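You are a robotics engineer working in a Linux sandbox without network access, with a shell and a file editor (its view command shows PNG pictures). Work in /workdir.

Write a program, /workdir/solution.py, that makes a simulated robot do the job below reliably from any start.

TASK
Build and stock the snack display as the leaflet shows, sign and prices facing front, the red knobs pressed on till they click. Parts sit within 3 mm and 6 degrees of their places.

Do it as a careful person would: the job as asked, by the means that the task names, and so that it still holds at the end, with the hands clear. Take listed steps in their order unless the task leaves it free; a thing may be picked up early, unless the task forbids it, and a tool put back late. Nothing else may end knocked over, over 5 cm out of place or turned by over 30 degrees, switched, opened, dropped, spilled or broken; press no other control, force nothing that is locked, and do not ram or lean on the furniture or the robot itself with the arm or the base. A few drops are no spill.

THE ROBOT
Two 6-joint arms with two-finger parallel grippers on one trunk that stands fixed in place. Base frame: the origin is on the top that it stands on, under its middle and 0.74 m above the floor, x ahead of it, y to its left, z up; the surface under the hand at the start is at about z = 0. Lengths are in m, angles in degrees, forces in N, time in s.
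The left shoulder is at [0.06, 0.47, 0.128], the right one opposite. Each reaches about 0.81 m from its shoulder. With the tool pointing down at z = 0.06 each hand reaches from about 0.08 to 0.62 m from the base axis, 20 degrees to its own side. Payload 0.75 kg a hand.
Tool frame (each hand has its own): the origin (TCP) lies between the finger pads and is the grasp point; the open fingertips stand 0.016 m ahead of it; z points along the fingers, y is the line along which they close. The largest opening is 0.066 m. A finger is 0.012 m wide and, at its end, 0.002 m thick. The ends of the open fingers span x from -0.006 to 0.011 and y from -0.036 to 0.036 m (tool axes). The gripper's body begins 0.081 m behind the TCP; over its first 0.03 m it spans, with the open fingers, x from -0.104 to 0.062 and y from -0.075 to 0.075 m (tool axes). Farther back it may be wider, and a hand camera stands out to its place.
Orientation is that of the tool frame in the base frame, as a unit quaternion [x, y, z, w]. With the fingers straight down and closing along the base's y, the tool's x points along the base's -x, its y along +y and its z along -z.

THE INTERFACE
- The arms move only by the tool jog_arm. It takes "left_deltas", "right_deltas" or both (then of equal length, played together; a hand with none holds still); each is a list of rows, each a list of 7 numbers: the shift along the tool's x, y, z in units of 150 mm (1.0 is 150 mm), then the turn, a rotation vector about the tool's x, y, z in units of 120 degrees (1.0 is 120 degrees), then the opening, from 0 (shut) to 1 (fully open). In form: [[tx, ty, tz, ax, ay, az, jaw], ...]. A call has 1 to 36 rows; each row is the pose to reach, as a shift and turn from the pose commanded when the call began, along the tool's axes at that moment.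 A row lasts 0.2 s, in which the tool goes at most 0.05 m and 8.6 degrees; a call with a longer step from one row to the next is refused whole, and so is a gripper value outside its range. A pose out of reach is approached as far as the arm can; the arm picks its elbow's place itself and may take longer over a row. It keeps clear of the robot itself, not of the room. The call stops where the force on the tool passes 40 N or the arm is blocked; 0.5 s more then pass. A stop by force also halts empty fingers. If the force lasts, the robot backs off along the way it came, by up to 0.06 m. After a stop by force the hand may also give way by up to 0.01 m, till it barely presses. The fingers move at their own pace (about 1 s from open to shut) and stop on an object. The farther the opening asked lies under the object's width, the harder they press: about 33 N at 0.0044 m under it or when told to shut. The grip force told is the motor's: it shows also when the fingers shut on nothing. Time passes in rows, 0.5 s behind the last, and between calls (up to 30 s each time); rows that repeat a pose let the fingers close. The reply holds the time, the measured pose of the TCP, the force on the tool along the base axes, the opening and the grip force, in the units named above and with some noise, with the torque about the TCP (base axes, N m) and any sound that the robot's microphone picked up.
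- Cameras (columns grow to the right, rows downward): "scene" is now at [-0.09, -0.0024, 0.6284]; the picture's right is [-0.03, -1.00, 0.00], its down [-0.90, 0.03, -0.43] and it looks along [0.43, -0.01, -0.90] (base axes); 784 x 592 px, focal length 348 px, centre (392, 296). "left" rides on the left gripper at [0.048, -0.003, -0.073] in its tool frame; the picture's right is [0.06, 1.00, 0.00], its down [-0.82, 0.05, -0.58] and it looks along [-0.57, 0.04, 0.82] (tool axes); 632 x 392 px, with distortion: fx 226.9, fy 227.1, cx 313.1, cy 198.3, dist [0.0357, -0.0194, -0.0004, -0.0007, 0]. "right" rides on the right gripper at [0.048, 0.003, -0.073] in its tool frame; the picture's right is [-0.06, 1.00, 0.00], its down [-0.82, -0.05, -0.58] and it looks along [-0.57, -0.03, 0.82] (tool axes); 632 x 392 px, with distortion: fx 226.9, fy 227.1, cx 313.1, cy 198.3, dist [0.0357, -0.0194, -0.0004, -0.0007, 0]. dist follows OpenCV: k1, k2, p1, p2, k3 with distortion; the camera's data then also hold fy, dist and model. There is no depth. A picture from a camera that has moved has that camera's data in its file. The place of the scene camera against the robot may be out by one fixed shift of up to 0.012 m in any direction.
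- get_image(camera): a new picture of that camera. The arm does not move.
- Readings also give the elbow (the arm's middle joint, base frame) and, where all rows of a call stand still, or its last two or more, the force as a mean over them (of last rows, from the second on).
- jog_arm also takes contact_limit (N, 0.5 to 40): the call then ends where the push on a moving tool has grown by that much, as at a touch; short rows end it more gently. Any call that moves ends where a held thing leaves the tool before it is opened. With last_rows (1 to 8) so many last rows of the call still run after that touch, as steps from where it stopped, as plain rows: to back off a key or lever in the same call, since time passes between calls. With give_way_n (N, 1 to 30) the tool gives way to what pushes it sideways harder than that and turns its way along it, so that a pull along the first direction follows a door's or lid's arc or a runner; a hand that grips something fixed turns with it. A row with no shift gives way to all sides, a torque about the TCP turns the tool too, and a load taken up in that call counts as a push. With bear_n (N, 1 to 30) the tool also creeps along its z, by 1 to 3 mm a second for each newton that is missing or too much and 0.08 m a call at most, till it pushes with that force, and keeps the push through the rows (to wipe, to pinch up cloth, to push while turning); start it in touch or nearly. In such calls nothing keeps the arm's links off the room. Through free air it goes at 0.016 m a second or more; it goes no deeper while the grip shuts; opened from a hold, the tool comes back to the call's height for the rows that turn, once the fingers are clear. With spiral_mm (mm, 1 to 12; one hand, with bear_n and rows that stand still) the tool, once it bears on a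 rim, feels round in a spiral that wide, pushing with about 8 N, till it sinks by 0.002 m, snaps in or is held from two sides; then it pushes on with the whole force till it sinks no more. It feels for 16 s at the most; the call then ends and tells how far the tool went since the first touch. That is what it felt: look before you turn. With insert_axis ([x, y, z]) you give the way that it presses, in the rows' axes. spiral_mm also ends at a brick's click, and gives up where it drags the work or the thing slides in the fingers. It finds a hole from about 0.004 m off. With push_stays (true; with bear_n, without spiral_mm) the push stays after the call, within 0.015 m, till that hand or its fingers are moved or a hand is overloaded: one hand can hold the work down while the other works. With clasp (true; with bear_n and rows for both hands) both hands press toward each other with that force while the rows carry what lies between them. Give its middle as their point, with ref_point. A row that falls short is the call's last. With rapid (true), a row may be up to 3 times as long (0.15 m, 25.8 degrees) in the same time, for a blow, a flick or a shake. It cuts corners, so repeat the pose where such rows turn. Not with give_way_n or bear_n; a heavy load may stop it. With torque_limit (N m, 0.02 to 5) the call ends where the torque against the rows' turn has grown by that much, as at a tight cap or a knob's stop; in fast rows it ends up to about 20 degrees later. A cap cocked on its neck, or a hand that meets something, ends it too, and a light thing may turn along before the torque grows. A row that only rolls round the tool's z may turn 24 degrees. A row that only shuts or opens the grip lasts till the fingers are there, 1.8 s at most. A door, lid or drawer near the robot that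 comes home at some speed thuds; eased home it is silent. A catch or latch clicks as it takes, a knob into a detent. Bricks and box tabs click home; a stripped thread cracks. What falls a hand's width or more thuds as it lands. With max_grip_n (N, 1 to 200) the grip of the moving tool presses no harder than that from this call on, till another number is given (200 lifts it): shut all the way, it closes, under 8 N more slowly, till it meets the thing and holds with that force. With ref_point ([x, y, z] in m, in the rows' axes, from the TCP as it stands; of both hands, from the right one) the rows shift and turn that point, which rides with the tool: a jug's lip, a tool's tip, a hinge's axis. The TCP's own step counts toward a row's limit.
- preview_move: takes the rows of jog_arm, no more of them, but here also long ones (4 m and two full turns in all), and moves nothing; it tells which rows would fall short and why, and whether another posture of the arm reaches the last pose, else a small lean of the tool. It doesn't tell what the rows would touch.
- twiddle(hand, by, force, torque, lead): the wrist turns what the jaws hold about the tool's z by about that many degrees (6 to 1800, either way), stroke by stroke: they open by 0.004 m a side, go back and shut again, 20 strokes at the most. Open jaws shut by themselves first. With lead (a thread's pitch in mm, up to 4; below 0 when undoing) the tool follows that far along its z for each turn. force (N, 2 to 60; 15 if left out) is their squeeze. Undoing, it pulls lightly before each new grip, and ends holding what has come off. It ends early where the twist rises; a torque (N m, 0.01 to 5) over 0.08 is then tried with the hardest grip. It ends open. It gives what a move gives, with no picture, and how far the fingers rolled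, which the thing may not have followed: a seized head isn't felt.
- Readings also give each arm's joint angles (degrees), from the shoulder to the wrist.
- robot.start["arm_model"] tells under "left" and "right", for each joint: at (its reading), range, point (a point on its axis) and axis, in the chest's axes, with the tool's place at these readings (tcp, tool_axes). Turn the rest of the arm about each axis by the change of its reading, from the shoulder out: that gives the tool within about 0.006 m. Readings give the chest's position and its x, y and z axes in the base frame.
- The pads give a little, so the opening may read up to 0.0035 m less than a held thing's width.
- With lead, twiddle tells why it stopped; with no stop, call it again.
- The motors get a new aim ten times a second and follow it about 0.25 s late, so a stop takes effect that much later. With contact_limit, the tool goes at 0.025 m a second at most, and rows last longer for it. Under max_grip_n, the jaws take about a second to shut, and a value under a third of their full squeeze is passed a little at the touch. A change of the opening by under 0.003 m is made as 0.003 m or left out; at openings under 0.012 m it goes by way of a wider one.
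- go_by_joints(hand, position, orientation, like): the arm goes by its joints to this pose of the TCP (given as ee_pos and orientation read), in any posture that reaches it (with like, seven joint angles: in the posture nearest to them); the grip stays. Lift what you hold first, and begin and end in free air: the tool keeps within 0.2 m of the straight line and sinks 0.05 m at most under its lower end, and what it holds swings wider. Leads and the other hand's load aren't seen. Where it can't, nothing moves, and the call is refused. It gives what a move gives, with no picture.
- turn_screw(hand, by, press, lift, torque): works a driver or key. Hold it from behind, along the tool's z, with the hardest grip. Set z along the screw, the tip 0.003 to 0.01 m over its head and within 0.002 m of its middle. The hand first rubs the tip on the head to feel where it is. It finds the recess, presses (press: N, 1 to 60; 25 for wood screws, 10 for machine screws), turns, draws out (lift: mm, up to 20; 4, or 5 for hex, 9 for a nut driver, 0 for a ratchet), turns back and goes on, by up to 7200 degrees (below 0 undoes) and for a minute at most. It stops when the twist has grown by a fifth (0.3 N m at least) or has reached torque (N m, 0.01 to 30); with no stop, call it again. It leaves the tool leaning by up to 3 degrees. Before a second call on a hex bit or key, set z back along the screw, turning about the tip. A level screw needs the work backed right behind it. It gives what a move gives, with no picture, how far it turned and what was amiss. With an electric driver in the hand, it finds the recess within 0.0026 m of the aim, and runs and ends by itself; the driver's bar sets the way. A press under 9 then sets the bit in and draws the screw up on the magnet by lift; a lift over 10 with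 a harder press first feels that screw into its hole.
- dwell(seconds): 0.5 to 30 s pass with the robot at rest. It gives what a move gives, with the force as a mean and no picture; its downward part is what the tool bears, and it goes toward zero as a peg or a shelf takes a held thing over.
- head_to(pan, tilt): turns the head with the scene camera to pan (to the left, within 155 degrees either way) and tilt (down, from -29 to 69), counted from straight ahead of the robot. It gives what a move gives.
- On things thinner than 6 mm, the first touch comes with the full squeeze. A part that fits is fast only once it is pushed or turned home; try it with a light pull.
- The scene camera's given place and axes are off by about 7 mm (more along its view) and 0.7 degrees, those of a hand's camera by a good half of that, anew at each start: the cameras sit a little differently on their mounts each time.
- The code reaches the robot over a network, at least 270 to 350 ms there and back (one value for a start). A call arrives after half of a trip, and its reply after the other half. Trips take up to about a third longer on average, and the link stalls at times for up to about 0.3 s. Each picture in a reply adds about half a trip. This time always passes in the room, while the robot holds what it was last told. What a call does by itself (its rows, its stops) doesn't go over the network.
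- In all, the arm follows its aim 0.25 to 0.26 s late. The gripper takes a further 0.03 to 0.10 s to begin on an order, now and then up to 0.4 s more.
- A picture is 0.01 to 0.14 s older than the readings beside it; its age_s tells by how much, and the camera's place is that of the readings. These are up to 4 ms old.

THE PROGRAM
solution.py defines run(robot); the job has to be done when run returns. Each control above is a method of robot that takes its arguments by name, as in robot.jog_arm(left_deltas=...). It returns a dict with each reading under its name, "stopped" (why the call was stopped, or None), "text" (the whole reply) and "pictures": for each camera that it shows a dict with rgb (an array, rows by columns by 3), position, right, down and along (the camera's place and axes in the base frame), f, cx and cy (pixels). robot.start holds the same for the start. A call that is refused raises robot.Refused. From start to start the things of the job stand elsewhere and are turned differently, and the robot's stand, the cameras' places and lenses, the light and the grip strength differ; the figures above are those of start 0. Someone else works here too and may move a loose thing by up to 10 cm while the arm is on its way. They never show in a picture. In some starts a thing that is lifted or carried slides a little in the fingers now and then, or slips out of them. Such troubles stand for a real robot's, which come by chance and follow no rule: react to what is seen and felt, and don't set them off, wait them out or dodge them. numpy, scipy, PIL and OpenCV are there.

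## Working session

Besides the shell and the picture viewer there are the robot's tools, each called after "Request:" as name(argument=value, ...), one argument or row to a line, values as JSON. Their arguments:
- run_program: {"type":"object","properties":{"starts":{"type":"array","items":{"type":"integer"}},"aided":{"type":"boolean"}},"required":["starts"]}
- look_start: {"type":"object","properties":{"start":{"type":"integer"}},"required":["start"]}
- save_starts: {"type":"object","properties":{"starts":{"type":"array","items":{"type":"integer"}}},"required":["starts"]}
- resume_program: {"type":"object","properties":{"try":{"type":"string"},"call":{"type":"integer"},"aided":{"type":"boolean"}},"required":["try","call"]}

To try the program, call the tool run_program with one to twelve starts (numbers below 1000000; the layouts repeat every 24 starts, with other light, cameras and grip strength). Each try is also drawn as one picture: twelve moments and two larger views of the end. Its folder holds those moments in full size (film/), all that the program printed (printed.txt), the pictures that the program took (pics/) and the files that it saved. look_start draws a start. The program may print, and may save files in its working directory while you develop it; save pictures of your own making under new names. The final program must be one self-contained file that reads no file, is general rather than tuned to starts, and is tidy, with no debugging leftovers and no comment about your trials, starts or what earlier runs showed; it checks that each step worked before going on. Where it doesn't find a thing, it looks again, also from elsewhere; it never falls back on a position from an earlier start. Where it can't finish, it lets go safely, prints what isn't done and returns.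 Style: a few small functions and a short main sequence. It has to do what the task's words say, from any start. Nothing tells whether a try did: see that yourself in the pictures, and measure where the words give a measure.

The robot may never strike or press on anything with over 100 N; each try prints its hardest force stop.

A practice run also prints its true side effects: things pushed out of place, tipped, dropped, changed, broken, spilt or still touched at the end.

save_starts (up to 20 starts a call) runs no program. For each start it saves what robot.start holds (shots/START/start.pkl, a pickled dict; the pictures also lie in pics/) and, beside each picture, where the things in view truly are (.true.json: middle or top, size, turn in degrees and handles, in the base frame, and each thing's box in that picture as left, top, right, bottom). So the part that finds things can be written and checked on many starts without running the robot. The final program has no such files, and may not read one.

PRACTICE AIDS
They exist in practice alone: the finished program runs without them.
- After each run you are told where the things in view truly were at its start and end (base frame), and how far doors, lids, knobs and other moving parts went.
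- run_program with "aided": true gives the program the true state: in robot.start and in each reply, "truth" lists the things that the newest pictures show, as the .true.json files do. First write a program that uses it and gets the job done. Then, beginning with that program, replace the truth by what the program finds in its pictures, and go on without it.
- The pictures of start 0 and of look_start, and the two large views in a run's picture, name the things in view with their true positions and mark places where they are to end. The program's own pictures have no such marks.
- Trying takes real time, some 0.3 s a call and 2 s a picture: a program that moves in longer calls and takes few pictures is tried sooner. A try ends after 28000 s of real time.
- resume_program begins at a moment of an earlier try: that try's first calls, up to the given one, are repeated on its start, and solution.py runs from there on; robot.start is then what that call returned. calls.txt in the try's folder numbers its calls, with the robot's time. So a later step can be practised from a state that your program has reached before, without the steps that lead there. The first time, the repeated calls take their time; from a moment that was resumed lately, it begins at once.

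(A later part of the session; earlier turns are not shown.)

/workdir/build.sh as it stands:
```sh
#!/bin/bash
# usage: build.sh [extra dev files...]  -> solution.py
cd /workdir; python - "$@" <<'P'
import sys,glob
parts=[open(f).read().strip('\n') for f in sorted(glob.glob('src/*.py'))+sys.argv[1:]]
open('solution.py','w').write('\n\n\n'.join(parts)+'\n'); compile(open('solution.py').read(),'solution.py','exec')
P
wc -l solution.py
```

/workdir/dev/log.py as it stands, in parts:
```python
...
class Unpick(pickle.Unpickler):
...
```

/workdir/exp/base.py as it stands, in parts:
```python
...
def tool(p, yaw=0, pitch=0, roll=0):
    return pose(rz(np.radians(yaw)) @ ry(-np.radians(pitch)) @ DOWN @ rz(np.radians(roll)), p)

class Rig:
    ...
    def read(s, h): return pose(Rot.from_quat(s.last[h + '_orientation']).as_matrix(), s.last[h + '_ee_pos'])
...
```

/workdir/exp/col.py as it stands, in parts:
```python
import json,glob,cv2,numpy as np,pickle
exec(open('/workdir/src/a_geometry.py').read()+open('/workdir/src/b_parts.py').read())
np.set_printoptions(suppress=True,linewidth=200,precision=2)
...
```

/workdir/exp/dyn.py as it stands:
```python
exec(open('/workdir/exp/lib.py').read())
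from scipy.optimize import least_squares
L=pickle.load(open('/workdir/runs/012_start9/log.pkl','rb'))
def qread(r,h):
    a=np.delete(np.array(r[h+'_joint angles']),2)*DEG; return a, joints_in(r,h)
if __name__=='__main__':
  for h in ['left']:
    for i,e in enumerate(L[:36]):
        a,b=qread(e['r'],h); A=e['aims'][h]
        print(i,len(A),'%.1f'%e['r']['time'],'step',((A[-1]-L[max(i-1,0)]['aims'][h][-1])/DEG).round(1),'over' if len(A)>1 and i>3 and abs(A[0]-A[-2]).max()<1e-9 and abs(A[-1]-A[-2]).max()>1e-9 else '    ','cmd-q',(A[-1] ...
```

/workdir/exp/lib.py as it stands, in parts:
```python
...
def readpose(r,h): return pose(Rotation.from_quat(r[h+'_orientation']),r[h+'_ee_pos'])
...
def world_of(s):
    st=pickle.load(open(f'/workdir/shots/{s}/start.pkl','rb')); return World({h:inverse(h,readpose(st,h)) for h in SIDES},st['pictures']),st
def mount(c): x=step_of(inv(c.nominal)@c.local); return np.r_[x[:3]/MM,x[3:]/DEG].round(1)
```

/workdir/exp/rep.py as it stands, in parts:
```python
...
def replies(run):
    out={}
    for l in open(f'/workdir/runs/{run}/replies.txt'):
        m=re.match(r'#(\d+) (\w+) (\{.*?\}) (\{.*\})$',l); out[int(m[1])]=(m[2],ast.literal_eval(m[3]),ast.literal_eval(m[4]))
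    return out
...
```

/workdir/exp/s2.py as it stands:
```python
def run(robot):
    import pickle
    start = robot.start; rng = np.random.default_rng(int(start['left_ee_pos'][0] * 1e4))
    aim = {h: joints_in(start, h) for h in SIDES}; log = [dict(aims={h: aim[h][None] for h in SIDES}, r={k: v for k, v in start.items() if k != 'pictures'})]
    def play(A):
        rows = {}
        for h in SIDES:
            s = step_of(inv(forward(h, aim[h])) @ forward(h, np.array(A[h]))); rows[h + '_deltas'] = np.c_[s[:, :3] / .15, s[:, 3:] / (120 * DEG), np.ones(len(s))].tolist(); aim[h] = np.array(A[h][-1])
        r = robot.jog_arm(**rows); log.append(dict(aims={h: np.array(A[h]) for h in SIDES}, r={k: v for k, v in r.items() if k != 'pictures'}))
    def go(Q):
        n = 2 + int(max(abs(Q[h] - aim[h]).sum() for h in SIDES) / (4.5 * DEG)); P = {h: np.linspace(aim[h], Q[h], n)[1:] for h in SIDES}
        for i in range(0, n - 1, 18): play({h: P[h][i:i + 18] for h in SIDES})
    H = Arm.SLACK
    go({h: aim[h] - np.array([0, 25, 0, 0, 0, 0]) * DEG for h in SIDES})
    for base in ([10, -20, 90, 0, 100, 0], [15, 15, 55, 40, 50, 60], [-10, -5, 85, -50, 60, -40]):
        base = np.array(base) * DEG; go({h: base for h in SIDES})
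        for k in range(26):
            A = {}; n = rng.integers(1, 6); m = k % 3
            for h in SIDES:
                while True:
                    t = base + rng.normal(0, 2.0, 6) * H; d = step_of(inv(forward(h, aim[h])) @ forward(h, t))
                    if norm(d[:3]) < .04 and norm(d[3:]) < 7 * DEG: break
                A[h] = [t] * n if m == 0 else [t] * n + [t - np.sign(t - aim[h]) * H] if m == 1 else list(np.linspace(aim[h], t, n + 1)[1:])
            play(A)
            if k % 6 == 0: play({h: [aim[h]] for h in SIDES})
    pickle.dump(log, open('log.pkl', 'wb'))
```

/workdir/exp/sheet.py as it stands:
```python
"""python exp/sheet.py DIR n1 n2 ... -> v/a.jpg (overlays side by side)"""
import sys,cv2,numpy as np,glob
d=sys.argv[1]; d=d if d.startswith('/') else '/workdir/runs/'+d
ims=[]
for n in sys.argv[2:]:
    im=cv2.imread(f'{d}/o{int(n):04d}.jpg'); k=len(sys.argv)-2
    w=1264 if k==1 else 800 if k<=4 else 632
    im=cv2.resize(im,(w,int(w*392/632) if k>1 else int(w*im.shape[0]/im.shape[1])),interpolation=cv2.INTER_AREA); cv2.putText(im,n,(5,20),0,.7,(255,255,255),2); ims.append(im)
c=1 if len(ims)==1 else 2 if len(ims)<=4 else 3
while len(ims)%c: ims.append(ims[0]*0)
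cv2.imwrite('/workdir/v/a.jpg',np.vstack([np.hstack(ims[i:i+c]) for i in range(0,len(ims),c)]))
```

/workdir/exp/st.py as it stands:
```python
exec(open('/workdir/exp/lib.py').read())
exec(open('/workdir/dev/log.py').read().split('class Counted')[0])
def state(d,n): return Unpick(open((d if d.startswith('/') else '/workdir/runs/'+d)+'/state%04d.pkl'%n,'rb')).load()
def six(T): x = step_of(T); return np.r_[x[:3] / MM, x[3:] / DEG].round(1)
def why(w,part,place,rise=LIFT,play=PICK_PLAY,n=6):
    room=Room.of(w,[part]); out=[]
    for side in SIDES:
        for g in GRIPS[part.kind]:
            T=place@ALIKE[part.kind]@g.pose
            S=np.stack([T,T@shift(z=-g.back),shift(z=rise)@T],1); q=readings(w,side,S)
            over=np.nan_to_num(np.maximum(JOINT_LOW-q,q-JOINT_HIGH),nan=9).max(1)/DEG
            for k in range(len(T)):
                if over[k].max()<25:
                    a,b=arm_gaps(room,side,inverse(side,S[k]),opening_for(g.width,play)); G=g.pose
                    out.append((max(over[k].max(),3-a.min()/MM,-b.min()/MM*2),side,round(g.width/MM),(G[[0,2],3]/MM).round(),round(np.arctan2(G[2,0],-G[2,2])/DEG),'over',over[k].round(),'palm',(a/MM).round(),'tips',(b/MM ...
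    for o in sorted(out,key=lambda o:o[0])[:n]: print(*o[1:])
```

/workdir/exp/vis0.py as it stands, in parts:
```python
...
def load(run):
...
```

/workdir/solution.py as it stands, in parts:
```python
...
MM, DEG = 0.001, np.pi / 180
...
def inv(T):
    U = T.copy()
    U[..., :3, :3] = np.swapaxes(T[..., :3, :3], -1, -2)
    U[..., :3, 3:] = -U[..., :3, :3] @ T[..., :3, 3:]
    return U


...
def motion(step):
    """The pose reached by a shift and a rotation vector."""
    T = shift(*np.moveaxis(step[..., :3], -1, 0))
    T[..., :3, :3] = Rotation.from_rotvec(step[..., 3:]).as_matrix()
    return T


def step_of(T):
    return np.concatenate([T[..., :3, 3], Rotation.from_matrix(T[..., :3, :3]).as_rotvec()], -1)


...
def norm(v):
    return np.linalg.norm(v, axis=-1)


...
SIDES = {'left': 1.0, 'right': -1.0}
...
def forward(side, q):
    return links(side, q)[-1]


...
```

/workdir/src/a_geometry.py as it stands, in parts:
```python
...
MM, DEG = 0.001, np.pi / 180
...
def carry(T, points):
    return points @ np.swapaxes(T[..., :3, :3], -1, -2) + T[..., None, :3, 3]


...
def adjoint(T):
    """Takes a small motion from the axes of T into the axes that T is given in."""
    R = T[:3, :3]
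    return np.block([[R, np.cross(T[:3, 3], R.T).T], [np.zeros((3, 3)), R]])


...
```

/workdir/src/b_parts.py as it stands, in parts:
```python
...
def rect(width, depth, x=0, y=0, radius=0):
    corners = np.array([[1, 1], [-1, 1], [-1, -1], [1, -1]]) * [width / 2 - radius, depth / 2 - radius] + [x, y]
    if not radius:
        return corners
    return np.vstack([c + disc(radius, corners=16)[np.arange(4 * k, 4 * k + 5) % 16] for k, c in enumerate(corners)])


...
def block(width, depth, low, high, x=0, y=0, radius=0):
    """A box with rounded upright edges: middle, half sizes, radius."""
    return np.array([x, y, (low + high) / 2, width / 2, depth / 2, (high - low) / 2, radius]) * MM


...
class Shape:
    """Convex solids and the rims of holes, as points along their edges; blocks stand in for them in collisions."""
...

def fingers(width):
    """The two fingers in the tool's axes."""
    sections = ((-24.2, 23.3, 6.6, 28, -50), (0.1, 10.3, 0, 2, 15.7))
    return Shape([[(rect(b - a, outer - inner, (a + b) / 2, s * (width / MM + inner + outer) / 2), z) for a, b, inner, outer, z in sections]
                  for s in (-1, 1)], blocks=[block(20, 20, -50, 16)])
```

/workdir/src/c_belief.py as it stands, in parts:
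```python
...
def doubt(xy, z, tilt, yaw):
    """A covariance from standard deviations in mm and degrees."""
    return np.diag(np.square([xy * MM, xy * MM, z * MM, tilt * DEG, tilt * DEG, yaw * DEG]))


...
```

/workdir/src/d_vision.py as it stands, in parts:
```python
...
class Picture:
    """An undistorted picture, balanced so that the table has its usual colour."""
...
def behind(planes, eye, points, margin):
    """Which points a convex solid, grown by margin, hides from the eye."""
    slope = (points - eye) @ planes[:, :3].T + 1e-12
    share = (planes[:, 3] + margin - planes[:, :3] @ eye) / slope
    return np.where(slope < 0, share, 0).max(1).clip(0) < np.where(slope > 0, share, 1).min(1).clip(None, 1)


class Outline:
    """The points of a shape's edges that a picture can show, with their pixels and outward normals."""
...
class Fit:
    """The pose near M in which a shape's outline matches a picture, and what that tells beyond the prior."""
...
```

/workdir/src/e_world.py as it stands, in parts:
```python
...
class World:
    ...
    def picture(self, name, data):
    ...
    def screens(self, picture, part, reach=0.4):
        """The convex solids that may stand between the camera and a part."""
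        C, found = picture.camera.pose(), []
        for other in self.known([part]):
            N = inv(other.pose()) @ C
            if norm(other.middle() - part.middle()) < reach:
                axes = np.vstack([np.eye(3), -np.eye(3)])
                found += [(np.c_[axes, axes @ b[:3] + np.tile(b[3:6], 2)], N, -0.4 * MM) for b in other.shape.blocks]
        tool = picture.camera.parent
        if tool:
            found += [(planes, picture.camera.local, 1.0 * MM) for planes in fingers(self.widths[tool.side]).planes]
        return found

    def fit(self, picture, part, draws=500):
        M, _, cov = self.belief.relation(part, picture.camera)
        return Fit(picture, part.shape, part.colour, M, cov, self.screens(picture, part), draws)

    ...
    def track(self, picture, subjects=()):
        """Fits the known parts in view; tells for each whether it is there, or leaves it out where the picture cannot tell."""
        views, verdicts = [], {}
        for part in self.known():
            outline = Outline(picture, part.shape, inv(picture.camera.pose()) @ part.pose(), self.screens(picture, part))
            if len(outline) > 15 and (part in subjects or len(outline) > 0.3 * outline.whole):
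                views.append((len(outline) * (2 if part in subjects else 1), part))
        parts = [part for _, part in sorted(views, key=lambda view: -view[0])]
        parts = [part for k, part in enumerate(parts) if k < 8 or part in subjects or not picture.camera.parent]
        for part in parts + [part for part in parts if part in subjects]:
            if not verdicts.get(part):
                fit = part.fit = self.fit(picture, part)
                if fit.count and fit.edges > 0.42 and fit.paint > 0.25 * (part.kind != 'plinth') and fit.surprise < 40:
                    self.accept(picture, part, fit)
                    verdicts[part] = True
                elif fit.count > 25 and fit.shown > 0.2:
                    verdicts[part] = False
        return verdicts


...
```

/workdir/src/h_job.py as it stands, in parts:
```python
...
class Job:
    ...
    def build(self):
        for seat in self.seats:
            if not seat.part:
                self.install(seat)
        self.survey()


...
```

```bash
cd /workdir && grep -E "^(above|hold|near|up|still|side|front)" runs/008_start12/printed.txt | sed 's/ F .*//' | cut -c1-130 | head -48
```

```text
above t 14.7 err mm [5.4 3.6 2.5] z 0.0625 lead [ 0.58  0.65 -0.33  0.86 -0.26 -0.54]
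hold 0 t 15.9 err mm [  4.8   7.5 -13. ] z 0.077 lead [ 0.63 -1.38 -1.02  0.85  0.27 -0.28]
hold 0 t 17.1 err mm [6.3 3.6 3.8] z 0.0638 lead [ 0.77  0.7  -0.11  0.76 -0.61 -0.13]
hold 1 t 18.4 err mm [  5.2   8.2 -12.2] z 0.0778 lead [ 0.67 -1.26 -1.01  0.94  0.06 -0.27]
hold 1 t 19.7 err mm [8.  2.3 2.4] z 0.0624 lead [ 0.95  0.33  0.08  0.86 -0.35 -0.17]
hold 2 t 21.2 err mm [  6.6   8.4 -11. ] z 0.079 lead [ 0.9  -1.17 -0.86  0.95 -0.17 -0.04]
hold 2 t 22.7 err mm [8.  2.4 3.7] z 0.0637 lead [ 0.95  0.48  0.17  0.86 -0.59 -0.16]
hold 3 t 24.4 err mm [  6.5   8.7 -12. ] z 0.078 lead [ 0.95 -1.26 -0.97  0.85 -0.06 -0.06]
hold 3 t 26.1 err mm [7.7 4.5 2.8] z 0.0628 lead [ 0.99  0.74 -0.38  0.86 -0.29 -0.13]
side (0.01, 0) t 34.3 err mm [ 6.2  3.3 16.6] z 0.0166 lead [ 0.75  2.72 -0.01  0.85 -2.06 -0.31]
side (-0.01, 0) t 35.8 err mm [14.4  1.6 15.2] z 0.0152 lead [ 2.04  2.04  0.73  0.77 -2.22  0.86]
side (0, 0.01) t 38.0 err mm [ 8.4 -2.6 15.3] z 0.0153 lead [ 1.16  1.87  1.07  0.23 -1.98  0.76]
side (0, -0.01) t 40.3 err mm [12.9  6.1 16.7] z 0.0167 lead [ 1.87  3.04 -0.56  0.87 -1.51  0.54]
near t 44.3 err mm [11.3  1.7 20.6] z 0.0406 lead [ 1.44  3.02  0.54  0.94 -2.19  0.21]
still t 48.7 err mm [11.6  1.4  0.8] z 0.0208 lead [ 1.52  0.55 -0.64  0.87  1.38  0.29]
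up t 50.6 err mm [ 10.5   8.3 -12.1] z 0.0679 lead [ 1.55 -0.8  -1.59  0.92  1.41  0.43]
up t 53.2 err mm [  9.6   7.5 -16. ] z 0.184 lead [ 1.38 -0.1  -2.97  0.8   2.09  0.5 ]
above t 59.4 err mm [ 4.9  5.3 -1.3] z 0.0587 lead [ 1.87 -0.67  0.4  -1.34  1.    2.27]
hold 0 t 60.5 err mm [  0.2   4.7 -14.3] z 0.0757 lead [ 2.02 -2.39 -0.75 -1.52  2.02  2.54]
hold 0 t 61.6 err mm [6.8 5.6 1.2] z 0.0612 lead [ 1.89 -0.62  0.94 -1.34  0.53  2.28]
hold 1 t 62.9 err mm [  1.6   4.6 -11.6] z 0.0784 lead [ 1.97 -2.34 -0.2  -1.51  1.42  2.46]
hold 1 t 64.2 err mm [ 7.4  5.7 -0.9] z 0.0591 lead [ 1.89 -1.07  0.93 -1.34  0.87  2.18]
hold 2 t 65.9 err mm [  1.5   5.7 -10.1] z 0.0799 lead [ 2.2  -2.18 -0.04 -1.5   1.08  2.57]
hold 2 t 67.4 err mm [ 8.1  6.5 -0.9] z 0.0591 lead [ 2.05 -1.21  1.08 -1.34  0.85  2.33]
hold 3 t 69.1 err mm [  3.8   6.5 -11.4] z 0.0786 lead [ 2.32 -2.68  0.2  -1.51  1.46  2.71]
hold 3 t 70.8 err mm [ 9.   7.2 -1.7] z 0.0583 lead [ 2.26 -1.49  1.2  -1.49  1.    2.63]
side (0.01, 0) t 77.3 err mm [ 5.9  4.5 10.8] z 0.0208 lead [ 1.72  1.45  1.04 -1.74 -1.19  2.55]
side (-0.01, 0) t 79.7 err mm [9.6 3.7 6.5] z 0.0165 lead [ 1.54 -0.28  2.13 -1.68 -1.48  2.58]
side (0, 0.01) t 81.8 err mm [ 7.1  3.  11. ] z 0.021 lead [ 1.4   1.31  1.33 -1.81 -1.39  2.41]
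side (0, -0.01) t 84.2 err mm [ 8.8  5.2 10.7] z 0.0207 lead [ 1.99  0.98  1.66 -1.84 -1.43  2.91]
near t 88.0 err mm [11.   4.1 13.8] z 0.0338 lead [ 1.6   1.2   2.13 -1.7  -1.69  2.34]
still t 92.1 err mm [ 9.4  4.1 36.4] z 0.0164 lead [ 1.62  5.72  2.94 -1.79 -7.26  2.64]
up t 94.1 err mm [ 1.1  2.9 29.9] z 0.0699 lead [ 1.56  3.53  3.26 -1.48 -7.1   2.1 ]
up t 96.4 err mm [ 2.5  4.5 27.7] z 0.1877 lead [ 1.89  0.46  4.98 -1.27 -5.52  2.03]
above t 101.6 err mm [ 7.5  7.2 43.4] z 0.1034 lead [ 1.18  3.49  3.71 -5.46 -5.74  4.98]
hold 0 t 102.7 err mm [ 3.4  6.7 19.3] z 0.1093 lead [ 1.21  0.87  3.56 -4.27 -5.67  3.85]
hold 0 t 103.8 err mm [ 8.9  6.4 48.3] z 0.1083 lead [ 1.05  3.69  4.56 -5.27 -6.94  4.71]
hold 1 t 105.2 err mm [ 4.9  6.1 19.1] z 0.1091 lead [ 1.09  0.61  3.91 -3.99 -5.77  3.39]
hold 1 t 106.5 err mm [ 9.7  5.6 45.7] z 0.1057 lead [ 0.95  3.36  4.41 -5.15 -6.31  4.62]
hold 2 t 108.0 err mm [ 4.8  5.  20.7] z 0.1107 lead [ 0.97  0.77  4.   -4.   -6.02  3.53]
hold 2 t 109.5 err mm [ 8.7  5.5 45.5] z 0.1055 lead [ 1.02  3.51  4.15 -5.73 -6.19  5.28]
hold 3 t 111.2 err mm [ 1.5  7.  21.5] z 0.1115 lead [ 1.31  1.37  3.28 -4.61 -5.89  4.45]
hold 3 t 113.0 err mm [ 7.5  7.3 46.7] z 0.1067 lead [ 1.31  3.79  3.97 -6.43 -6.3   6.27]
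side (0.01, 0) t 127.2 err mm [ 6.8  7.4 54.9] z 0.0249 lead [  1.19   6.56   1.14 -75.04  -4.49  74.68]
side (-0.01, 0) t 129.5 err mm [10.7  6.4 55. ] z 0.025 lead [   1.14    6.45    1.57 -146.16   -0.36  145.83]
side (0, 0.01) t 131.7 err mm [ 5.5  5.5 58.3] z 0.0283 lead [   1.03    7.37    0.52 -160.8    -3.41  160.3 ]
side (0, -0.01) t 133.8 err mm [ 6.6  8.4 58.4] z 0.0284 lead [   1.42    7.27    0.81 -100.4    -2.12  100.26]
near t 137.9 err mm [ 5.9  7.1 63. ] z 0.083 lead [  1.26   6.85   2.34 -12.07  -6.21  11.72]
```

```bash
cd /workdir && python - <<'E'
s=open('/workdir/exp/s2.py').read()
s=s[:s.index("    for base in")]+'''    base = np.array([15, -5, 65, 30, 60, 40]) * DEG; go({h: base for h in SIDES}); way = np.array([1, -1, 1, 1, 1, 1]) * DEG
    def tag(t): log[-1]['tag'] = t
    def ramp(d, n, hold=0): play({h: list(np.linspace(aim[h], aim[h] + d * way, n + 1)[1:]) + [aim[h] + d * way] * hold for h in SIDES}); tag('%s x%d+%d' % (d, n, hold))
    ramp(3, 3)
    for k in range(10): ramp(0.1, 1)
    for k in range(8): ramp(0.5, 1)
    for k in range(8): ramp(0.1, 4)
    for k in range(6): ramp(0.1, 1, 4)
    for k in range(6): ramp(-3, 3); ramp(3, 3)
    for k in range(10):
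        h = 'left'; q = aim[h] + way * (0 if k < 3 else 0.1 * (k - 2) if k < 7 else 3 * (-1) ** k); T = forward(h, q)
        try: r = robot.go_by_joints(hand=h, position=T[:3, 3].tolist(), orientation=Rotation.from_matrix(T[:3, :3]).as_quat().tolist())
        except robot.Refused as e: print(e); continue
        log.append(dict(aims={'left': q[None], 'right': aim['right'][None]}, r={k: v for k, v in r.items() if k != 'pictures'}, tag='go'))
    pickle.dump(log, open('log.pkl', 'wb'))
'''
open('/workdir/exp/s3.py','w').write(s)
E
./build.sh exp/s3.py; python - <<'E'
exec(open('/workdir/solution.py').read())
import pickle,os
os.chdir('/tmp/mock')
st=pickle.load(open('/workdir/shots/9/start.pkl','rb'))
class R:
    start=st
    def go_by_joints(s,**k): return {}
    def jog_arm(s,**k):
        for r in k.values():
            r=np.array(r); P=motion(r[:,:6]*([.15]*3+[120*DEG]*3)); D=step_of(inv(np.array([np.eye(4),*P[:-1]]))@P)
            if norm(D[:,:3]).max()>.049 or norm(D[:,3:]).max()>8.5*DEG: print('long',norm(D[:,:3]).max(),norm(D[:,3:]).max()/DEG)
        return {}
run(R()); L=pickle.load(open('log.pkl','rb')); print(len(L),min(forward(h,e['aims'][h])[:,2,3].min() for e in L[2:] for h in SIDES))
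E
```

```text
1536 solution.py
59 0.38675983435135486
```

Request:
run_program(
  starts=[9],
)

```text
start 9: the program ran to its end; ended at 85 s after 58 calls; force stops 0; side effects: none; picture: runs/013_start9/film.png
truly, at the start (base frame, m): display plinth middle [0.359, 0.072, 0.018], turned -91.0 degrees; riser middle [0.164, 0.288, 0.027], turned -64.0 degrees; bag shelf middle [0.318, 0.401, 0.012], turned -86.0 degrees; pink mini bag middle [0.322, -0.352, 0.04], turned -80.0 degrees; green mini bag middle [0.096, 0.022, 0.04], turned -82.0 degrees; blue mini bag middle [0.238, -0.257, 0.04], turned -76.0 degrees; sign mast middle [0.43, -0.103, 0.104], turned -95.0 degrees; riser middle [0.464, 0.318, 0.027], turned 145.0 degrees; bag shelf middle [0.402, 0.378, 0.012], turned -90.0 degrees; pink mini bag middle [0.355, -0.442, 0.04], turned -10.0 degrees; green mini bag middle [0.126, -0.105, 0.04], turned -55.0 degrees; blue mini bag middle [0.44, -0.394, 0.04], turned 117.0 degrees; sign mast middle [0.415, -0.216, 0.104], turned -66.0 degrees; header sign middle [0.612, 0.399, 0.028], turned 91.0 degrees; pink price tag middle [0.269, -0.115, 0.016], turned -48.0 degrees; green price tag middle [0.169, 0.224, 0.016], turned 73.0 degrees
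truly, at the end (base frame, m): display plinth middle [0.359, 0.072, 0.018], turned -91.0 degrees; riser middle [0.164, 0.288, 0.027], turned -64.0 degrees; bag shelf middle [0.318, 0.401, 0.012], turned -86.0 degrees; pink mini bag middle [0.322, -0.352, 0.04], turned -80.0 degrees; green mini bag middle [0.096, 0.022, 0.04], turned -82.0 degrees; blue mini bag middle [0.238, -0.257, 0.04], turned -76.0 degrees; sign mast middle [0.43, -0.103, 0.104], turned -95.0 degrees; riser middle [0.464, 0.318, 0.027], turned 145.0 degrees; bag shelf middle [0.402, 0.378, 0.012], turned -90.0 degrees; pink mini bag middle [0.355, -0.442, 0.04], turned -10.0 degrees; green mini bag middle [0.126, -0.105, 0.04], turned -55.0 degrees; blue mini bag middle [0.44, -0.394, 0.04], turned 117.0 degrees; sign mast middle [0.415, -0.216, 0.104], turned -66.0 degrees; header sign middle [0.612, 0.399, 0.028], turned 91.0 degrees; pink price tag middle [0.269, -0.115, 0.016], turned -48.0 degrees; green price tag middle [0.169, 0.224, 0.016], turned 73.0 degrees
```

```bash
cd /workdir && python - <<'E'
exec(open('/workdir/exp/dyn.py').read().split("if __name__")[0].replace('012_','013_'))
for i,e in enumerate(L):
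    if 'tag' not in e: continue
    o=[]
    for h in SIDES:
        C=forward(h,e['aims'][h][-1]); T=readpose(e['r'],h); q=np.mean(qread(e['r'],h),0)
        o+=['dq',((e['aims'][h][-1]-q)/DEG).round(2)]+([((inv(C)@T)[:3,3]/MM).round(1)] if h=='left' else [])
    print(i,e['tag'],e['r']['time'],*o)
E
```

```text
4 3 x3+0 11.2 dq [ 1.32 -1.06  0.36 -1.28 -0.29  0.63] [-7.9  5.2  3.8] dq [ 0.89 -0.94  0.47 -0.59 -0.42  0.19]
5 0.1 x1+0 12.3 dq [ 1.21 -0.76 -0.22 -1.06 -0.23  0.68] [-6.6  7.1  3.7] dq [ 0.91 -0.73  0.06 -0.88 -0.29  0.37]
6 0.1 x1+0 13.4 dq [ 1.25 -0.81 -0.19 -1.12 -0.24  0.72] [-6.7  7.1  3.9] dq [ 1.03 -0.84  0.17 -0.84 -0.61  0.52]
7 0.1 x1+0 14.6 dq [ 1.1  -0.89 -0.05 -1.09 -0.21  0.66] [-6.3  6.5  4.7] dq [ 0.91 -0.86  0.22 -0.71 -0.46  0.46]
8 0.1 x1+0 15.6 dq [ 1.08 -0.95 -0.12 -1.19 -0.09  0.47] [-6.2  6.1  5.2] dq [ 0.71 -0.43 -0.35 -0.6  -0.05  0.35]
9 0.1 x1+0 16.8 dq [ 0.99 -0.85 -0.25 -1.08  0.01  0.58] [-5.9  6.5  5.3] dq [ 0.77 -0.53 -0.36 -1.08  0.02  0.47]
10 0.1 x1+0 17.9 dq [ 0.92 -0.88 -0.21 -1.09 -0.07  0.47] [-5.6  6.1  5.4] dq [ 0.88 -0.61 -0.33 -1.02  0.13  0.69]
11 0.1 x1+0 19.0 dq [ 1.   -0.96 -0.13 -0.98  0.04  0.56] [-6.9  6.3  5.5] dq [ 0.93 -0.67 -0.25 -0.99 -0.08  0.75]
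12 0.1 x1+0 20.0 dq [ 1.02 -0.88 -0.25 -1.23 -0.02  0.63] [-5.9  6.4  5.4] dq [ 0.81 -0.64 -0.26 -0.8   0.01  0.79]
13 0.1 x1+0 21.2 dq [ 0.84 -0.72 -0.51 -1.02  0.2   0.67] [-4.8  6.3  5.5] dq [ 0.66 -0.67 -0.23 -0.69 -0.1   0.45]
14 0.1 x1+0 22.3 dq [ 0.9  -0.81 -0.42 -0.93  0.27  0.44] [-6.1  6.6  5.7] dq [ 0.78 -0.73 -0.16 -0.63 -0.19  0.37]
15 0.5 x1+0 23.3 dq [ 0.87 -0.95  0.03 -0.45  0.16  0.51] [-7.5  5.6  5.2] dq [ 0.72 -0.87  0.18 -0.5  -0.11  0.34]
16 0.5 x1+0 24.4 dq [ 0.77 -0.86  0.07 -0.44  0.23  0.12] [-7.   4.2  4.4] dq [ 0.62 -1.01  0.41 -0.39 -0.02  0.37]
17 0.5 x1+0 25.5 dq [ 0.91 -0.94  0.31 -0.53 -0.22  0.25] [-7.2  4.3  3.7] dq [ 0.73 -0.95  0.53 -0.4  -0.27  0.3 ]
18 0.5 x1+0 26.6 dq [ 1.08 -0.89  0.19 -0.78 -0.21  0.32] [-7.7  4.6  3.3] dq [ 0.69 -0.75  0.13 -0.57  0.13  0.19]
19 0.5 x1+0 27.6 dq [ 1.01 -0.74  0.19 -0.6  -0.12  0.59] [-7.4  3.8  2.4] dq [ 0.6  -0.65  0.   -0.35  0.14  0.18]
20 0.5 x1+0 28.8 dq [ 1.01 -0.86  0.06 -0.85  0.08  0.64] [-7.7  3.9  3.6] dq [ 0.39 -0.56  0.03 -0.13  0.13 -0.02]
21 0.5 x1+0 29.8 dq [ 0.92 -1.07  0.38 -0.45 -0.43  0.11] [-7.7  4.7  4. ] dq [ 0.38 -0.65  0.03 -0.    0.25  0.11]
22 0.5 x1+0 31.0 dq [ 0.89 -0.74 -0.   -0.37  0.09  0.49] [-7.5  3.7  2.8] dq [ 0.5  -0.74  0.25 -0.11 -0.07  0.04]
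23 0.1 x4+0 32.7 dq [ 0.86 -0.55 -0.12 -0.36 -0.02  0.44] [-6.4  4.2  2.5] dq [ 0.57 -0.75  0.26 -0.07  0.01  0.05]
24 0.1 x4+0 34.4 dq [ 0.99 -0.65 -0.07 -0.53 -0.36  0.38] [-6.4  4.8  2.4] dq [ 0.66 -0.76  0.31 -0.46 -0.15  0.16]
25 0.1 x4+0 36.0 dq [ 0.81 -0.76  0.1  -0.67 -0.52  0.36] [-5.1  3.9  2.8] dq [ 0.69 -0.67  0.27 -0.36 -0.1   0.14]
26 0.1 x4+0 37.8 dq [ 0.83 -0.8   0.21 -0.57 -0.42  0.48] [-6.   3.6  2.8] dq [ 0.77 -0.63 -0.02 -0.6   0.02  0.31]
27 0.1 x4+0 39.4 dq [ 0.9  -0.65 -0.1  -0.71 -0.32  0.2 ] [-5.6  4.2  2.4] dq [ 0.73 -0.65  0.   -0.57 -0.15  0.54]
28 0.1 x4+0 41.1 dq [ 0.95 -0.67 -0.05 -0.83 -0.33  0.41] [-5.9  4.1  2.5] dq [ 0.81 -0.77  0.2  -0.78 -0.51  0.44]
29 0.1 x4+0 42.8 dq [ 0.69 -0.72  0.   -0.58 -0.17  0.29] [-5.   3.5  3.2] dq [ 0.88 -0.83  0.26 -0.63 -0.39  0.37]
30 0.1 x4+0 44.5 dq [ 0.76 -0.8   0.09 -0.64 -0.31  0.26] [-5.4  3.6  3.6] dq [ 0.99 -0.67  0.24 -0.61 -0.28  0.51]
31 0.1 x1+4 46.4 dq [ 0.79 -0.68  0.16 -0.56 -0.47  0.28] [-5.2  3.3  2.3] dq [ 1.06 -0.51 -0.07 -0.9  -0.15  0.58]
32 0.1 x1+4 48.2 dq [ 0.69 -0.54  0.05 -0.51 -0.37  0.4 ] [-4.1  2.8  1.7] dq [ 0.76 -0.32 -0.34 -0.67 -0.1   0.46]
33 0.1 x1+4 50.1 dq [ 0.75 -0.47 -0.11 -0.65 -0.29  0.4 ] [-4.1  3.1  1.8] dq [ 0.77 -0.14 -0.64 -0.56  0.12  0.57]
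34 0.1 x1+4 52.0 dq [ 0.78 -0.53 -0.08 -0.57 -0.19  0.38] [-4.8  3.3  2. ] dq [ 0.89 -0.25 -0.52 -0.86 -0.19  0.56]
35 0.1 x1+4 53.9 dq [ 0.86 -0.55 -0.01 -0.59 -0.43  0.37] [-4.9  3.7  1.9] dq [ 0.89 -0.26 -0.44 -0.73 -0.05  0.51]
36 0.1 x1+4 55.8 dq [ 0.89 -0.6   0.   -0.48 -0.32  0.45] [-6.   3.6  1.8] dq [ 0.86 -0.33 -0.3  -0.65 -0.49  0.34]
37 -3 x3+0 57.2 dq [ 1.17  0.9  -0.6  -1.48 -0.95  0.47] [ 1.6  1.2 -7.4] dq [ 0.5   0.8  -0.72 -0.94 -0.54  0.24]
38 3 x3+0 58.8 dq [ 1.09 -0.74 -0.06 -0.7  -0.08  0.58] [-7.7  3.8  2.5] dq [ 0.51 -0.81  0.73 -0.06 -0.16  0.05]
39 -3 x3+0 60.2 dq [ 0.9   0.91 -0.55 -1.27 -0.93  0.33] [ 2.5  0.9 -7. ] dq [ 0.53  0.72 -0.6  -0.89 -0.8   0.27]
40 3 x3+0 61.7 dq [ 1.31 -0.52 -0.23 -0.93 -0.31  0.9 ] [-7.   4.1  0.8] dq [ 1.11 -0.66  0.18 -0.75 -0.33  0.89]
41 -3 x3+0 63.2 dq [ 1.    1.26 -1.76 -1.7  -0.26  1.18] [ 2.8  3.7 -5.6] dq [ 0.33  0.74 -0.68 -0.72 -0.48 -0.04]
42 3 x3+0 64.7 dq [ 0.82 -0.72 -0.08 -0.53  0.23  0.46] [-7.1  2.8  3. ] dq [ 0.72 -1.17  1.01 -0.25 -0.26  0.21]
43 -3 x3+0 66.1 dq [ 0.6   1.15 -1.05 -1.2  -0.38  0.27] [ 4.   0.6 -6.3] dq [ 0.38  0.36 -0.15 -0.8  -0.76 -0.12]
44 3 x3+0 67.7 dq [ 0.82 -0.87  0.44 -0.45 -0.21  0.28] [-6.8  1.9  2.3] dq [ 0.8  -1.15  1.17 -0.26 -0.62  0.12]
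45 -3 x3+0 69.2 dq [ 0.42  0.97 -0.75 -1.1  -0.62  0.26] [ 4.9  0.1 -6. ] dq [ 0.1   0.85 -0.52 -0.56 -0.45 -0.17]
46 3 x3+0 70.7 dq [ 1.05 -0.94  0.43 -0.46 -0.26  0.37] [-8.2  2.6  2.4] dq [ 0.88 -0.66  0.55 -0.48 -0.27  0.32]
47 -3 x3+0 72.2 dq [ 0.54  1.14 -0.88 -1.16 -0.49  0.23] [ 4.3  0.1 -6.7] dq [ 0.42  0.65 -0.54 -0.93 -0.71  0.11]
48 3 x3+0 73.7 dq [ 1.35 -0.54 -0.28 -1.03 -0.05  1.  ] [-7.8  3.9  1.4] dq [ 0.71 -0.82  0.53 -0.38 -0.27  0.26]
49 go 74.8 dq [ 0.27 -0.4  -0.45  0.01 -0.09  0.07] [-3.1  5.   3.8] dq [ 0.67 -0.8   0.59 -0.35 -0.45  0.12]
50 go 75.9 dq [ 0.19 -0.42 -0.44  0.03 -0.02  0.05] [-3.   4.9  4.1] dq [ 0.65 -0.77  0.5  -0.34 -0.44  0.12]
51 go 77.0 dq [ 0.19 -0.42 -0.44  0.03 -0.02  0.05] [-3.   4.9  4.1] dq [ 0.65 -0.75  0.49 -0.33 -0.43  0.11]
52 go 78.0 dq [ 0.21 -0.55 -0.26  0.19 -0.21  0.08] [-3.5  5.2  4.3] dq [ 0.59 -0.77  0.51 -0.33 -0.49  0.1 ]
53 go 79.1 dq [ 0.2  -0.64 -0.17  0.31 -0.09  0.19] [-4.3  4.8  4.5] dq [ 0.62 -0.74  0.45 -0.43 -0.46  0.21]
54 go 80.2 dq [ 0.03 -0.76 -0.04  0.38 -0.04  0.23] [-4.1  4.3  5.3] dq [ 0.61 -0.68  0.43 -0.42 -0.45  0.2 ]
55 go 81.2 dq [ 0.1  -0.82 -0.42  0.07  0.33  0.3 ] [-4.9  5.3  7.1] dq [ 0.61 -0.67  0.4  -0.42 -0.5   0.11]
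56 go 82.4 dq [-0.2   0.17 -1.19 -0.34 -0.24 -0.06] [3.4 6.  3.6] dq [ 0.6  -0.64  0.37 -0.4  -0.46  0.17]
57 go 83.6 dq [ 0.26 -1.74  0.52  0.65  0.04  0.17] [-10.9   4.5   9.1] dq [ 0.59 -0.63  0.36 -0.4  -0.46  0.17]
58 go 84.8 dq [-0.31  0.09 -0.92 -0.05 -0.56 -0.4 ] [4.2 6.  3.3] dq [ 0.58 -0.57  0.35 -0.44 -0.46  0.16]
```

```bash
cd /workdir
python - <<'E'
s=open('/workdir/src/e_world.py').read()
s=s.replace("""            found += [(planes, picture.camera.local, 1.0 * MM) for planes in fingers(self.widths[tool.side]).planes]
""","""            found += [(planes, picture.camera.local, 0.7 * MM) for planes in fingers(self.widths[tool.side], True).planes]
""")
s=s.replace("fit.edges > 0.42 and fit.paint > 0.25 * (part.kind != 'plinth') and","fit.edges > (0.42 if fit.paint > 0.25 or part.kind == 'plinth' else 0.58) and")
open('/workdir/src/e_world.py','w').write(s)
s=open('/workdir/src/b_parts.py').read()
s=s[:s.index('def fingers')]+'''def fingers(width, whole=False):
    """The two fingers in the tool's axes, with or without their roots."""
    tip, root = ((-24.2, 23.3, 6.6, 28, -50), (0.1, 10.3, 0, 2, 15.7)), ((-29, 32, 7, 33, -72), (-24.2, 29, 6.6, 31, -48))
    return Shape([[(rect(b - a, outer - inner, (a + b) / 2, s * (width / MM + inner + outer) / 2), z) for a, b, inner, outer, z in sections]
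                  for s in (-1, 1) for sections in (tip, root)[:1 + whole]], blocks=[block(20, 20, -50, 16)])
'''
open('/workdir/src/b_parts.py','w').write(s)
E
cat >> exp/st.py <<'E'
def shot(d,n):
    d=d if d.startswith('/') else '/workdir/runs/'+d
    w,data,cam,subj=Unpick(open(d+'/w%04d.pkl'%n,'rb')).load(); k=sorted(glob.glob(d+'/w*.pkl')).index(d+'/w%04d.pkl'%n)
    F=[f for f in sorted(glob.glob(d+'/pics/*.png')) if '/000_' not in f]
    return w,Picture(dict(data,rgb=cv2.imread(F[k])[:,:,::-1].copy()),cam),subj
E
ls runs/011_start0/pics | tr '\n' ' '; python - <<'E'
exec(open('/workdir/exp/st.py').read())
ims=[]
for r,n in (('011_start0',8),('011_start0',26),('011_start0',37),('011_start9',37)):
    w,p,_=shot(r,n); im=np.clip(p.rgb[:,:,::-1]*1.3,0,255).astype('u1').copy()
    u=np.stack(np.meshgrid(np.arange(632),np.arange(392)),-1).reshape(-1,2); P=carry(p.camera.local,np.c_[(u-p.centre)/p.focal,np.ones(len(u))]*.3)
    m=np.any([behind(pl,p.camera.local[:3,3],P,.7*MM) for pl in fingers(w.widths[p.camera.parent.side],True).planes],0).reshape(392,632).astype('u1')
    cv2.drawContours(im,cv2.findContours(m,cv2.RETR_LIST,cv2.CHAIN_APPROX_NONE)[0],-1,(0,255,255),1); ims.append(im)
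cv2.imwrite('v/a.jpg',np.vstack([np.hstack(ims[:2]),np.hstack(ims[2:])]))
E
```

```text
000_left.json 000_left.png 000_right.json 000_right.png 000_scene.json 000_scene.png 008_scene.json 008_scene.png 011_left.json 011_left.png 014_left.json 014_left.png 018_left.json 018_left.png 025_right.json 025_right.png 028_right.json 028_right.png 032_right.json 032_right.png 038_right.json 038_right.png 049_right.json 049_right.png 053_right.json 053_right.png 059_right.json 059_right.png 
```

View /workdir/v/a.jpg

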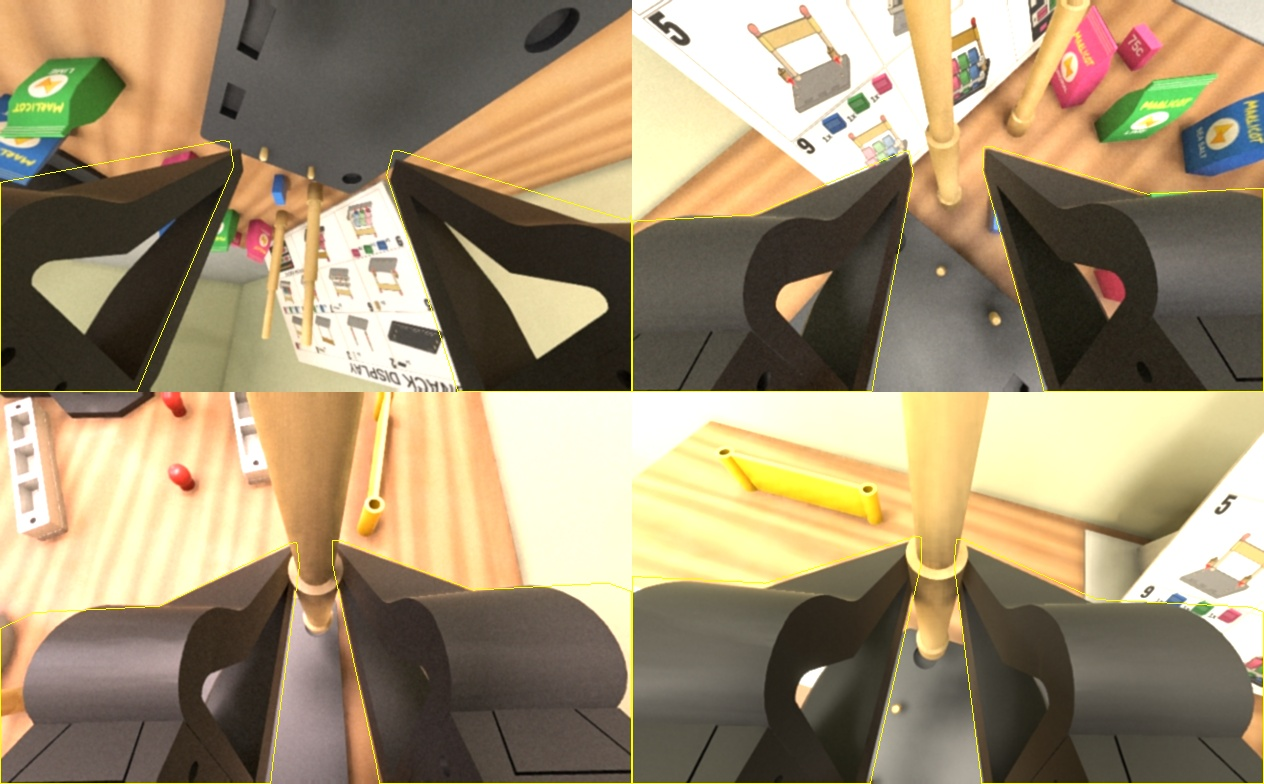

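```bash
cd /workdir && python - <<'E'
exec(open('/workdir/exp/st.py').read())
def ff(w,p):
    cam=p.camera; M=inv(cam.nominal); A=adjoint(cam.nominal); cov=A@doubt(3,4,.4,.4)@A.T
    f=Fit(p,fingers(w.widths[cam.parent.side]),'black',M,cov); x=step_of(inv(cam.nominal)@inv(f.pose)); return 'e%.2f s%.0f n%d'%(f.edges,f.surprise,f.count),np.r_[x[:3]/MM,x[3:]/DEG].round(1)
for s in (0,9):
    w,st=world_of(s)
    for h in SIDES: print(s,'start',h,*ff(w,w.picture(h,st['pictures'][h])))
    for f in sorted(glob.glob(f'runs/011_start{s}/w*.pkl'))[1:]:
        n=int(f[-8:-4]); w,p,_=shot(f'011_start{s}',n); print(s,n,p.camera.parent.side,'w%.0f'%(w.widths[p.camera.parent.side]/MM),*ff(w,p),'belief',mount(p.camera))
o=[]
for s in range(24):
    w,st=world_of(s); o+=[ff(w,w.picture(h,st['pictures'][h]))[0] for h in SIDES]
print(o)
E
```

```text
0 start left e0.34 s6 n360 [ 2.1  1.3  4.3  0.7 -0.5 -0.2]
0 start right e0.46 s2 n406 [ 0.  -0.4  1.8  0.4 -0.2 -0.1]
0 8 left w66 e0.42 s6 n408 [-1.5 -0.4 -0.6  0.9  0.1 -0.5] belief [ 1.6  0.7  4.2  0.3 -0.2 -0.1]
0 10 left w66 e0.48 s11 n417 [-1.4  1.2 -2.7  1.2 -0.  -0.4] belief [ 1.   0.7  4.4  0.2 -0.   0.2]
0 13 left w66 e0.30 s6 n346 [-4.8 -0.5  3.9  0.5  0.1  0.3] belief [ 0.1  0.1  3.2  0.7 -0.6  0.1]
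0 17 right w66 e0.48 s14 n296 [ 0.9 -1.6  9.4  0.3  1.  -0.6] belief [-0.2 -0.8  1.7  0.2 -0.1 -0. ]
0 19 right w66 e0.36 s10 n352 [-5.5 -1.1  6.6  0.1  0.8 -0.4] belief [ 0.1 -0.8  1.7  0.2 -0.3 -0.1]
0 22 right w66 e0.42 s2 n419 [-1.   0.7 -0.9  0.5 -0.  -0.3] belief [-0.3 -0.8  1.9 -0.  -0.   0.1]
0 26 right w32 e0.47 s3 n455 [ 0.5  0.5  0.1  0.5 -0.5  0.1] belief [-0.3 -1.   1.8 -0.2 -0.1  0.2]
0 34 right w16 e0.42 s5 n436 [ 0.3  2.2 -4.9  0.7 -0.4  0.1] belief [-0.3 -1.2  1.6 -0.2 -0.1  0.2]
0 37 right w16 e0.34 s1 n449 [-0.3 -1.   2.8  0.2 -0.  -0.2] belief [-0.4 -1.2  1.6 -0.2  0.   0.1]
0 42 right w16 e0.32 s3 n446 [-1.1 -0.8  0.8 -0.   0.4 -0.5] belief [-0.4 -1.   1.3 -0.2  0.   0.1]
9 start left e0.51 s5 n344 [3.5 0.7 4.1 0.5 0.5 0.1]
9 start right e0.45 s4 n378 [ 1.2 -1.5  4.4  0.2 -0.5  0.2]
9 8 left w66 e0.50 s5 n352 [3.6 0.8 4.  0.5 0.5 0.1] belief [3.7 0.2 4.  0.2 0.3 0. ]
9 10 left w66 e0.51 s5 n396 [4.  2.  1.7 0.6 0.2 0.2] belief [3.8 0.1 3.9 0.2 0.2 0.1]
9 13 left w66 e0.51 s16 n241 [-0.1 -1.8 13.2  0.5  0.8 -0.1] belief [3.8 0.7 4.4 0.1 0.1 0. ]
9 16 right w66 e0.42 s2 n410 [-0.4  0.3  1.2  0.3  0.4  0. ] belief [ 0.6 -1.8  4.7  0.1 -0.2  0.1]
9 18 right w66 e0.41 s2 n410 [-0.5  0.3  1.2  0.3  0.5  0. ] belief [ 1.  -1.7  4.6  0.1 -0.4  0.1]
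9 21 right w66 e0.30 s7 n308 [-2.4  0.1  9.9 -0.1 -0.  -0.2] belief [ 0.7 -1.8  4.8 -0.1 -0.3  0.1]
9 26 left w32 e0.43 s7 n386 [3.3 0.3 5.2 0.5 0.6 0.1] belief [3.6 1.  4.5 0.2 0.2 0. ]
9 34 left w15 e0.35 s10 n448 [ 3.1  2.1  1.9  0.8  0.8 -0.1] belief [3.4 1.  4.3 0.2 0.2 0.1]
9 37 left w15 e0.36 s10 n442 [ 3.2  3.2 -1.8  0.8  0.8 -0. ] belief [ 3.5  1.   4.3  0.2  0.2 -0. ]
9 42 left w15 e0.37 s11 n441 [ 3.2  3.5 -2.6  0.8  0.9 -0. ] belief [3.6 0.9 4.1 0.1 0.3 0. ]
['e0.34 s6 n360', 'e0.46 s1 n408', 'e0.55 s9 n300', 'e0.53 s5 n332', 'e0.51 s12 n251', 'e0.52 s5 n327', 'e0.30 s1 n352', 'e0.46 s4 n390', 'e0.42 s4 n413', 'e0.43 s5 n401', 'e0.44 s9 n374', 'e0.43 s3 n387', 'e0.31 s5 n331', 'e0.54 s8 n302', 'e0.45 s14 n325', 'e0.53 s9 n310', 'e0.31 s4 n427', 'e0.47 s3 n414', 'e0.51 s5 n341', 'e0.47 s4 n382', 'e0.51 s5 n312', 'e0.52 s5 n318', 'e0.35 s4 n372', 'e0.53 s3 n367', 'e0.44 s4 n421', 'e0.44 s4 n417', 'e0.44 s7 n398', 'e0.42 s3 n422', 'e0.32 s3 n385', 'e0.49 s5 n397', 'e0.31 s2 n385', 'e0.45 s3 n428', 'e0.52 s8 n405', 'e0.48 s4 n403', 'e0.46 s3 n402', 'e0.63 s12 n270', 'e0.34 s7 n329', 'e0.44 s3 n418', 'e0.57 s22 n276', 'e0.44 s8 n408', 'e0.53 s8 n295', 'e0.40 s3 n430', 'e0.50 s5 n346', 'e0.44 s2 n405', 'e0.39 s13 n263', 'e0.48 s6 n392', 'e0.37 s9 n294', 'e0.58 s8 n323']
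```

```bash
cd /workdir && cat exp/fing.py; python - <<'E'
exec(open('/workdir/exp/st.py').read())
ims=[]
for r,ns in (('011_start0',(8,10,13)),('011_start9',(16,18,21))):
    P=[shot(r,n) for n in ns]; w,p,_=P[0]; rgb=np.max([x[1].rgb for x in P],0)
    k=3; im=cv2.resize(np.clip(rgb[:,:,::-1],0,255).astype('u1'),None,fx=k,fy=k,interpolation=cv2.INTER_CUBIC)
    o=Outline(p,fingers(.066),inv(p.camera.nominal))
    for u,t in zip(o.pixels,o.outer): cv2.circle(im,tuple(np.round((u+.5)*k-.5).astype(int)),1,(0,255,255) if t else (255,0,255),-1)
    ims.append(im[380:,:])
cv2.imwrite('v/a.jpg',cv2.resize(np.vstack(ims),None,fx=.75,fy=.75,interpolation=cv2.INTER_AREA))
E
```

```text
exec(open('/workdir/exp/lib.py').read())
ims=[]
for s,h in ((9,'left'),(5,'left'),(2,'right'),(8,'right')):
    w,st=world_of(s); p=w.picture(h,st['pictures'][h]); c=w.cameras[h]
    S=fingers(0.066); M,rows,cov=w.belief.relation(w.tools[h],c); f=Fit(p,S,'black',M,cov)
    w.belief.update(rows,f.information,f.pull); print(s,h,mount(c),'q %.2f %.2f n %d'%(f.edges,f.paint,f.count),np.sqrt(np.diag(w.belief.cov[c.slots,c.slots]))*[1e3,1e3,1e3,57,57,57])
    im=cv2.resize(np.clip(255*(p.rgb[:,:,::-1].clip(0)/255)**.6,0,255).astype('u1'),None,fx=1.3,fy=1.3)
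    for u in f.outline.pixels: cv2.circle(im,tuple(np.round((u+.5)*1.3-.5).astype(int)),1,(255,255,0),-1)
    ims.append(im[130:])
cv2.imwrite('/workdir/v/a.jpg',np.vstack([np.hstack(ims[i:i+2]) for i in range(0,len(ims),2)]),[1,88])
```

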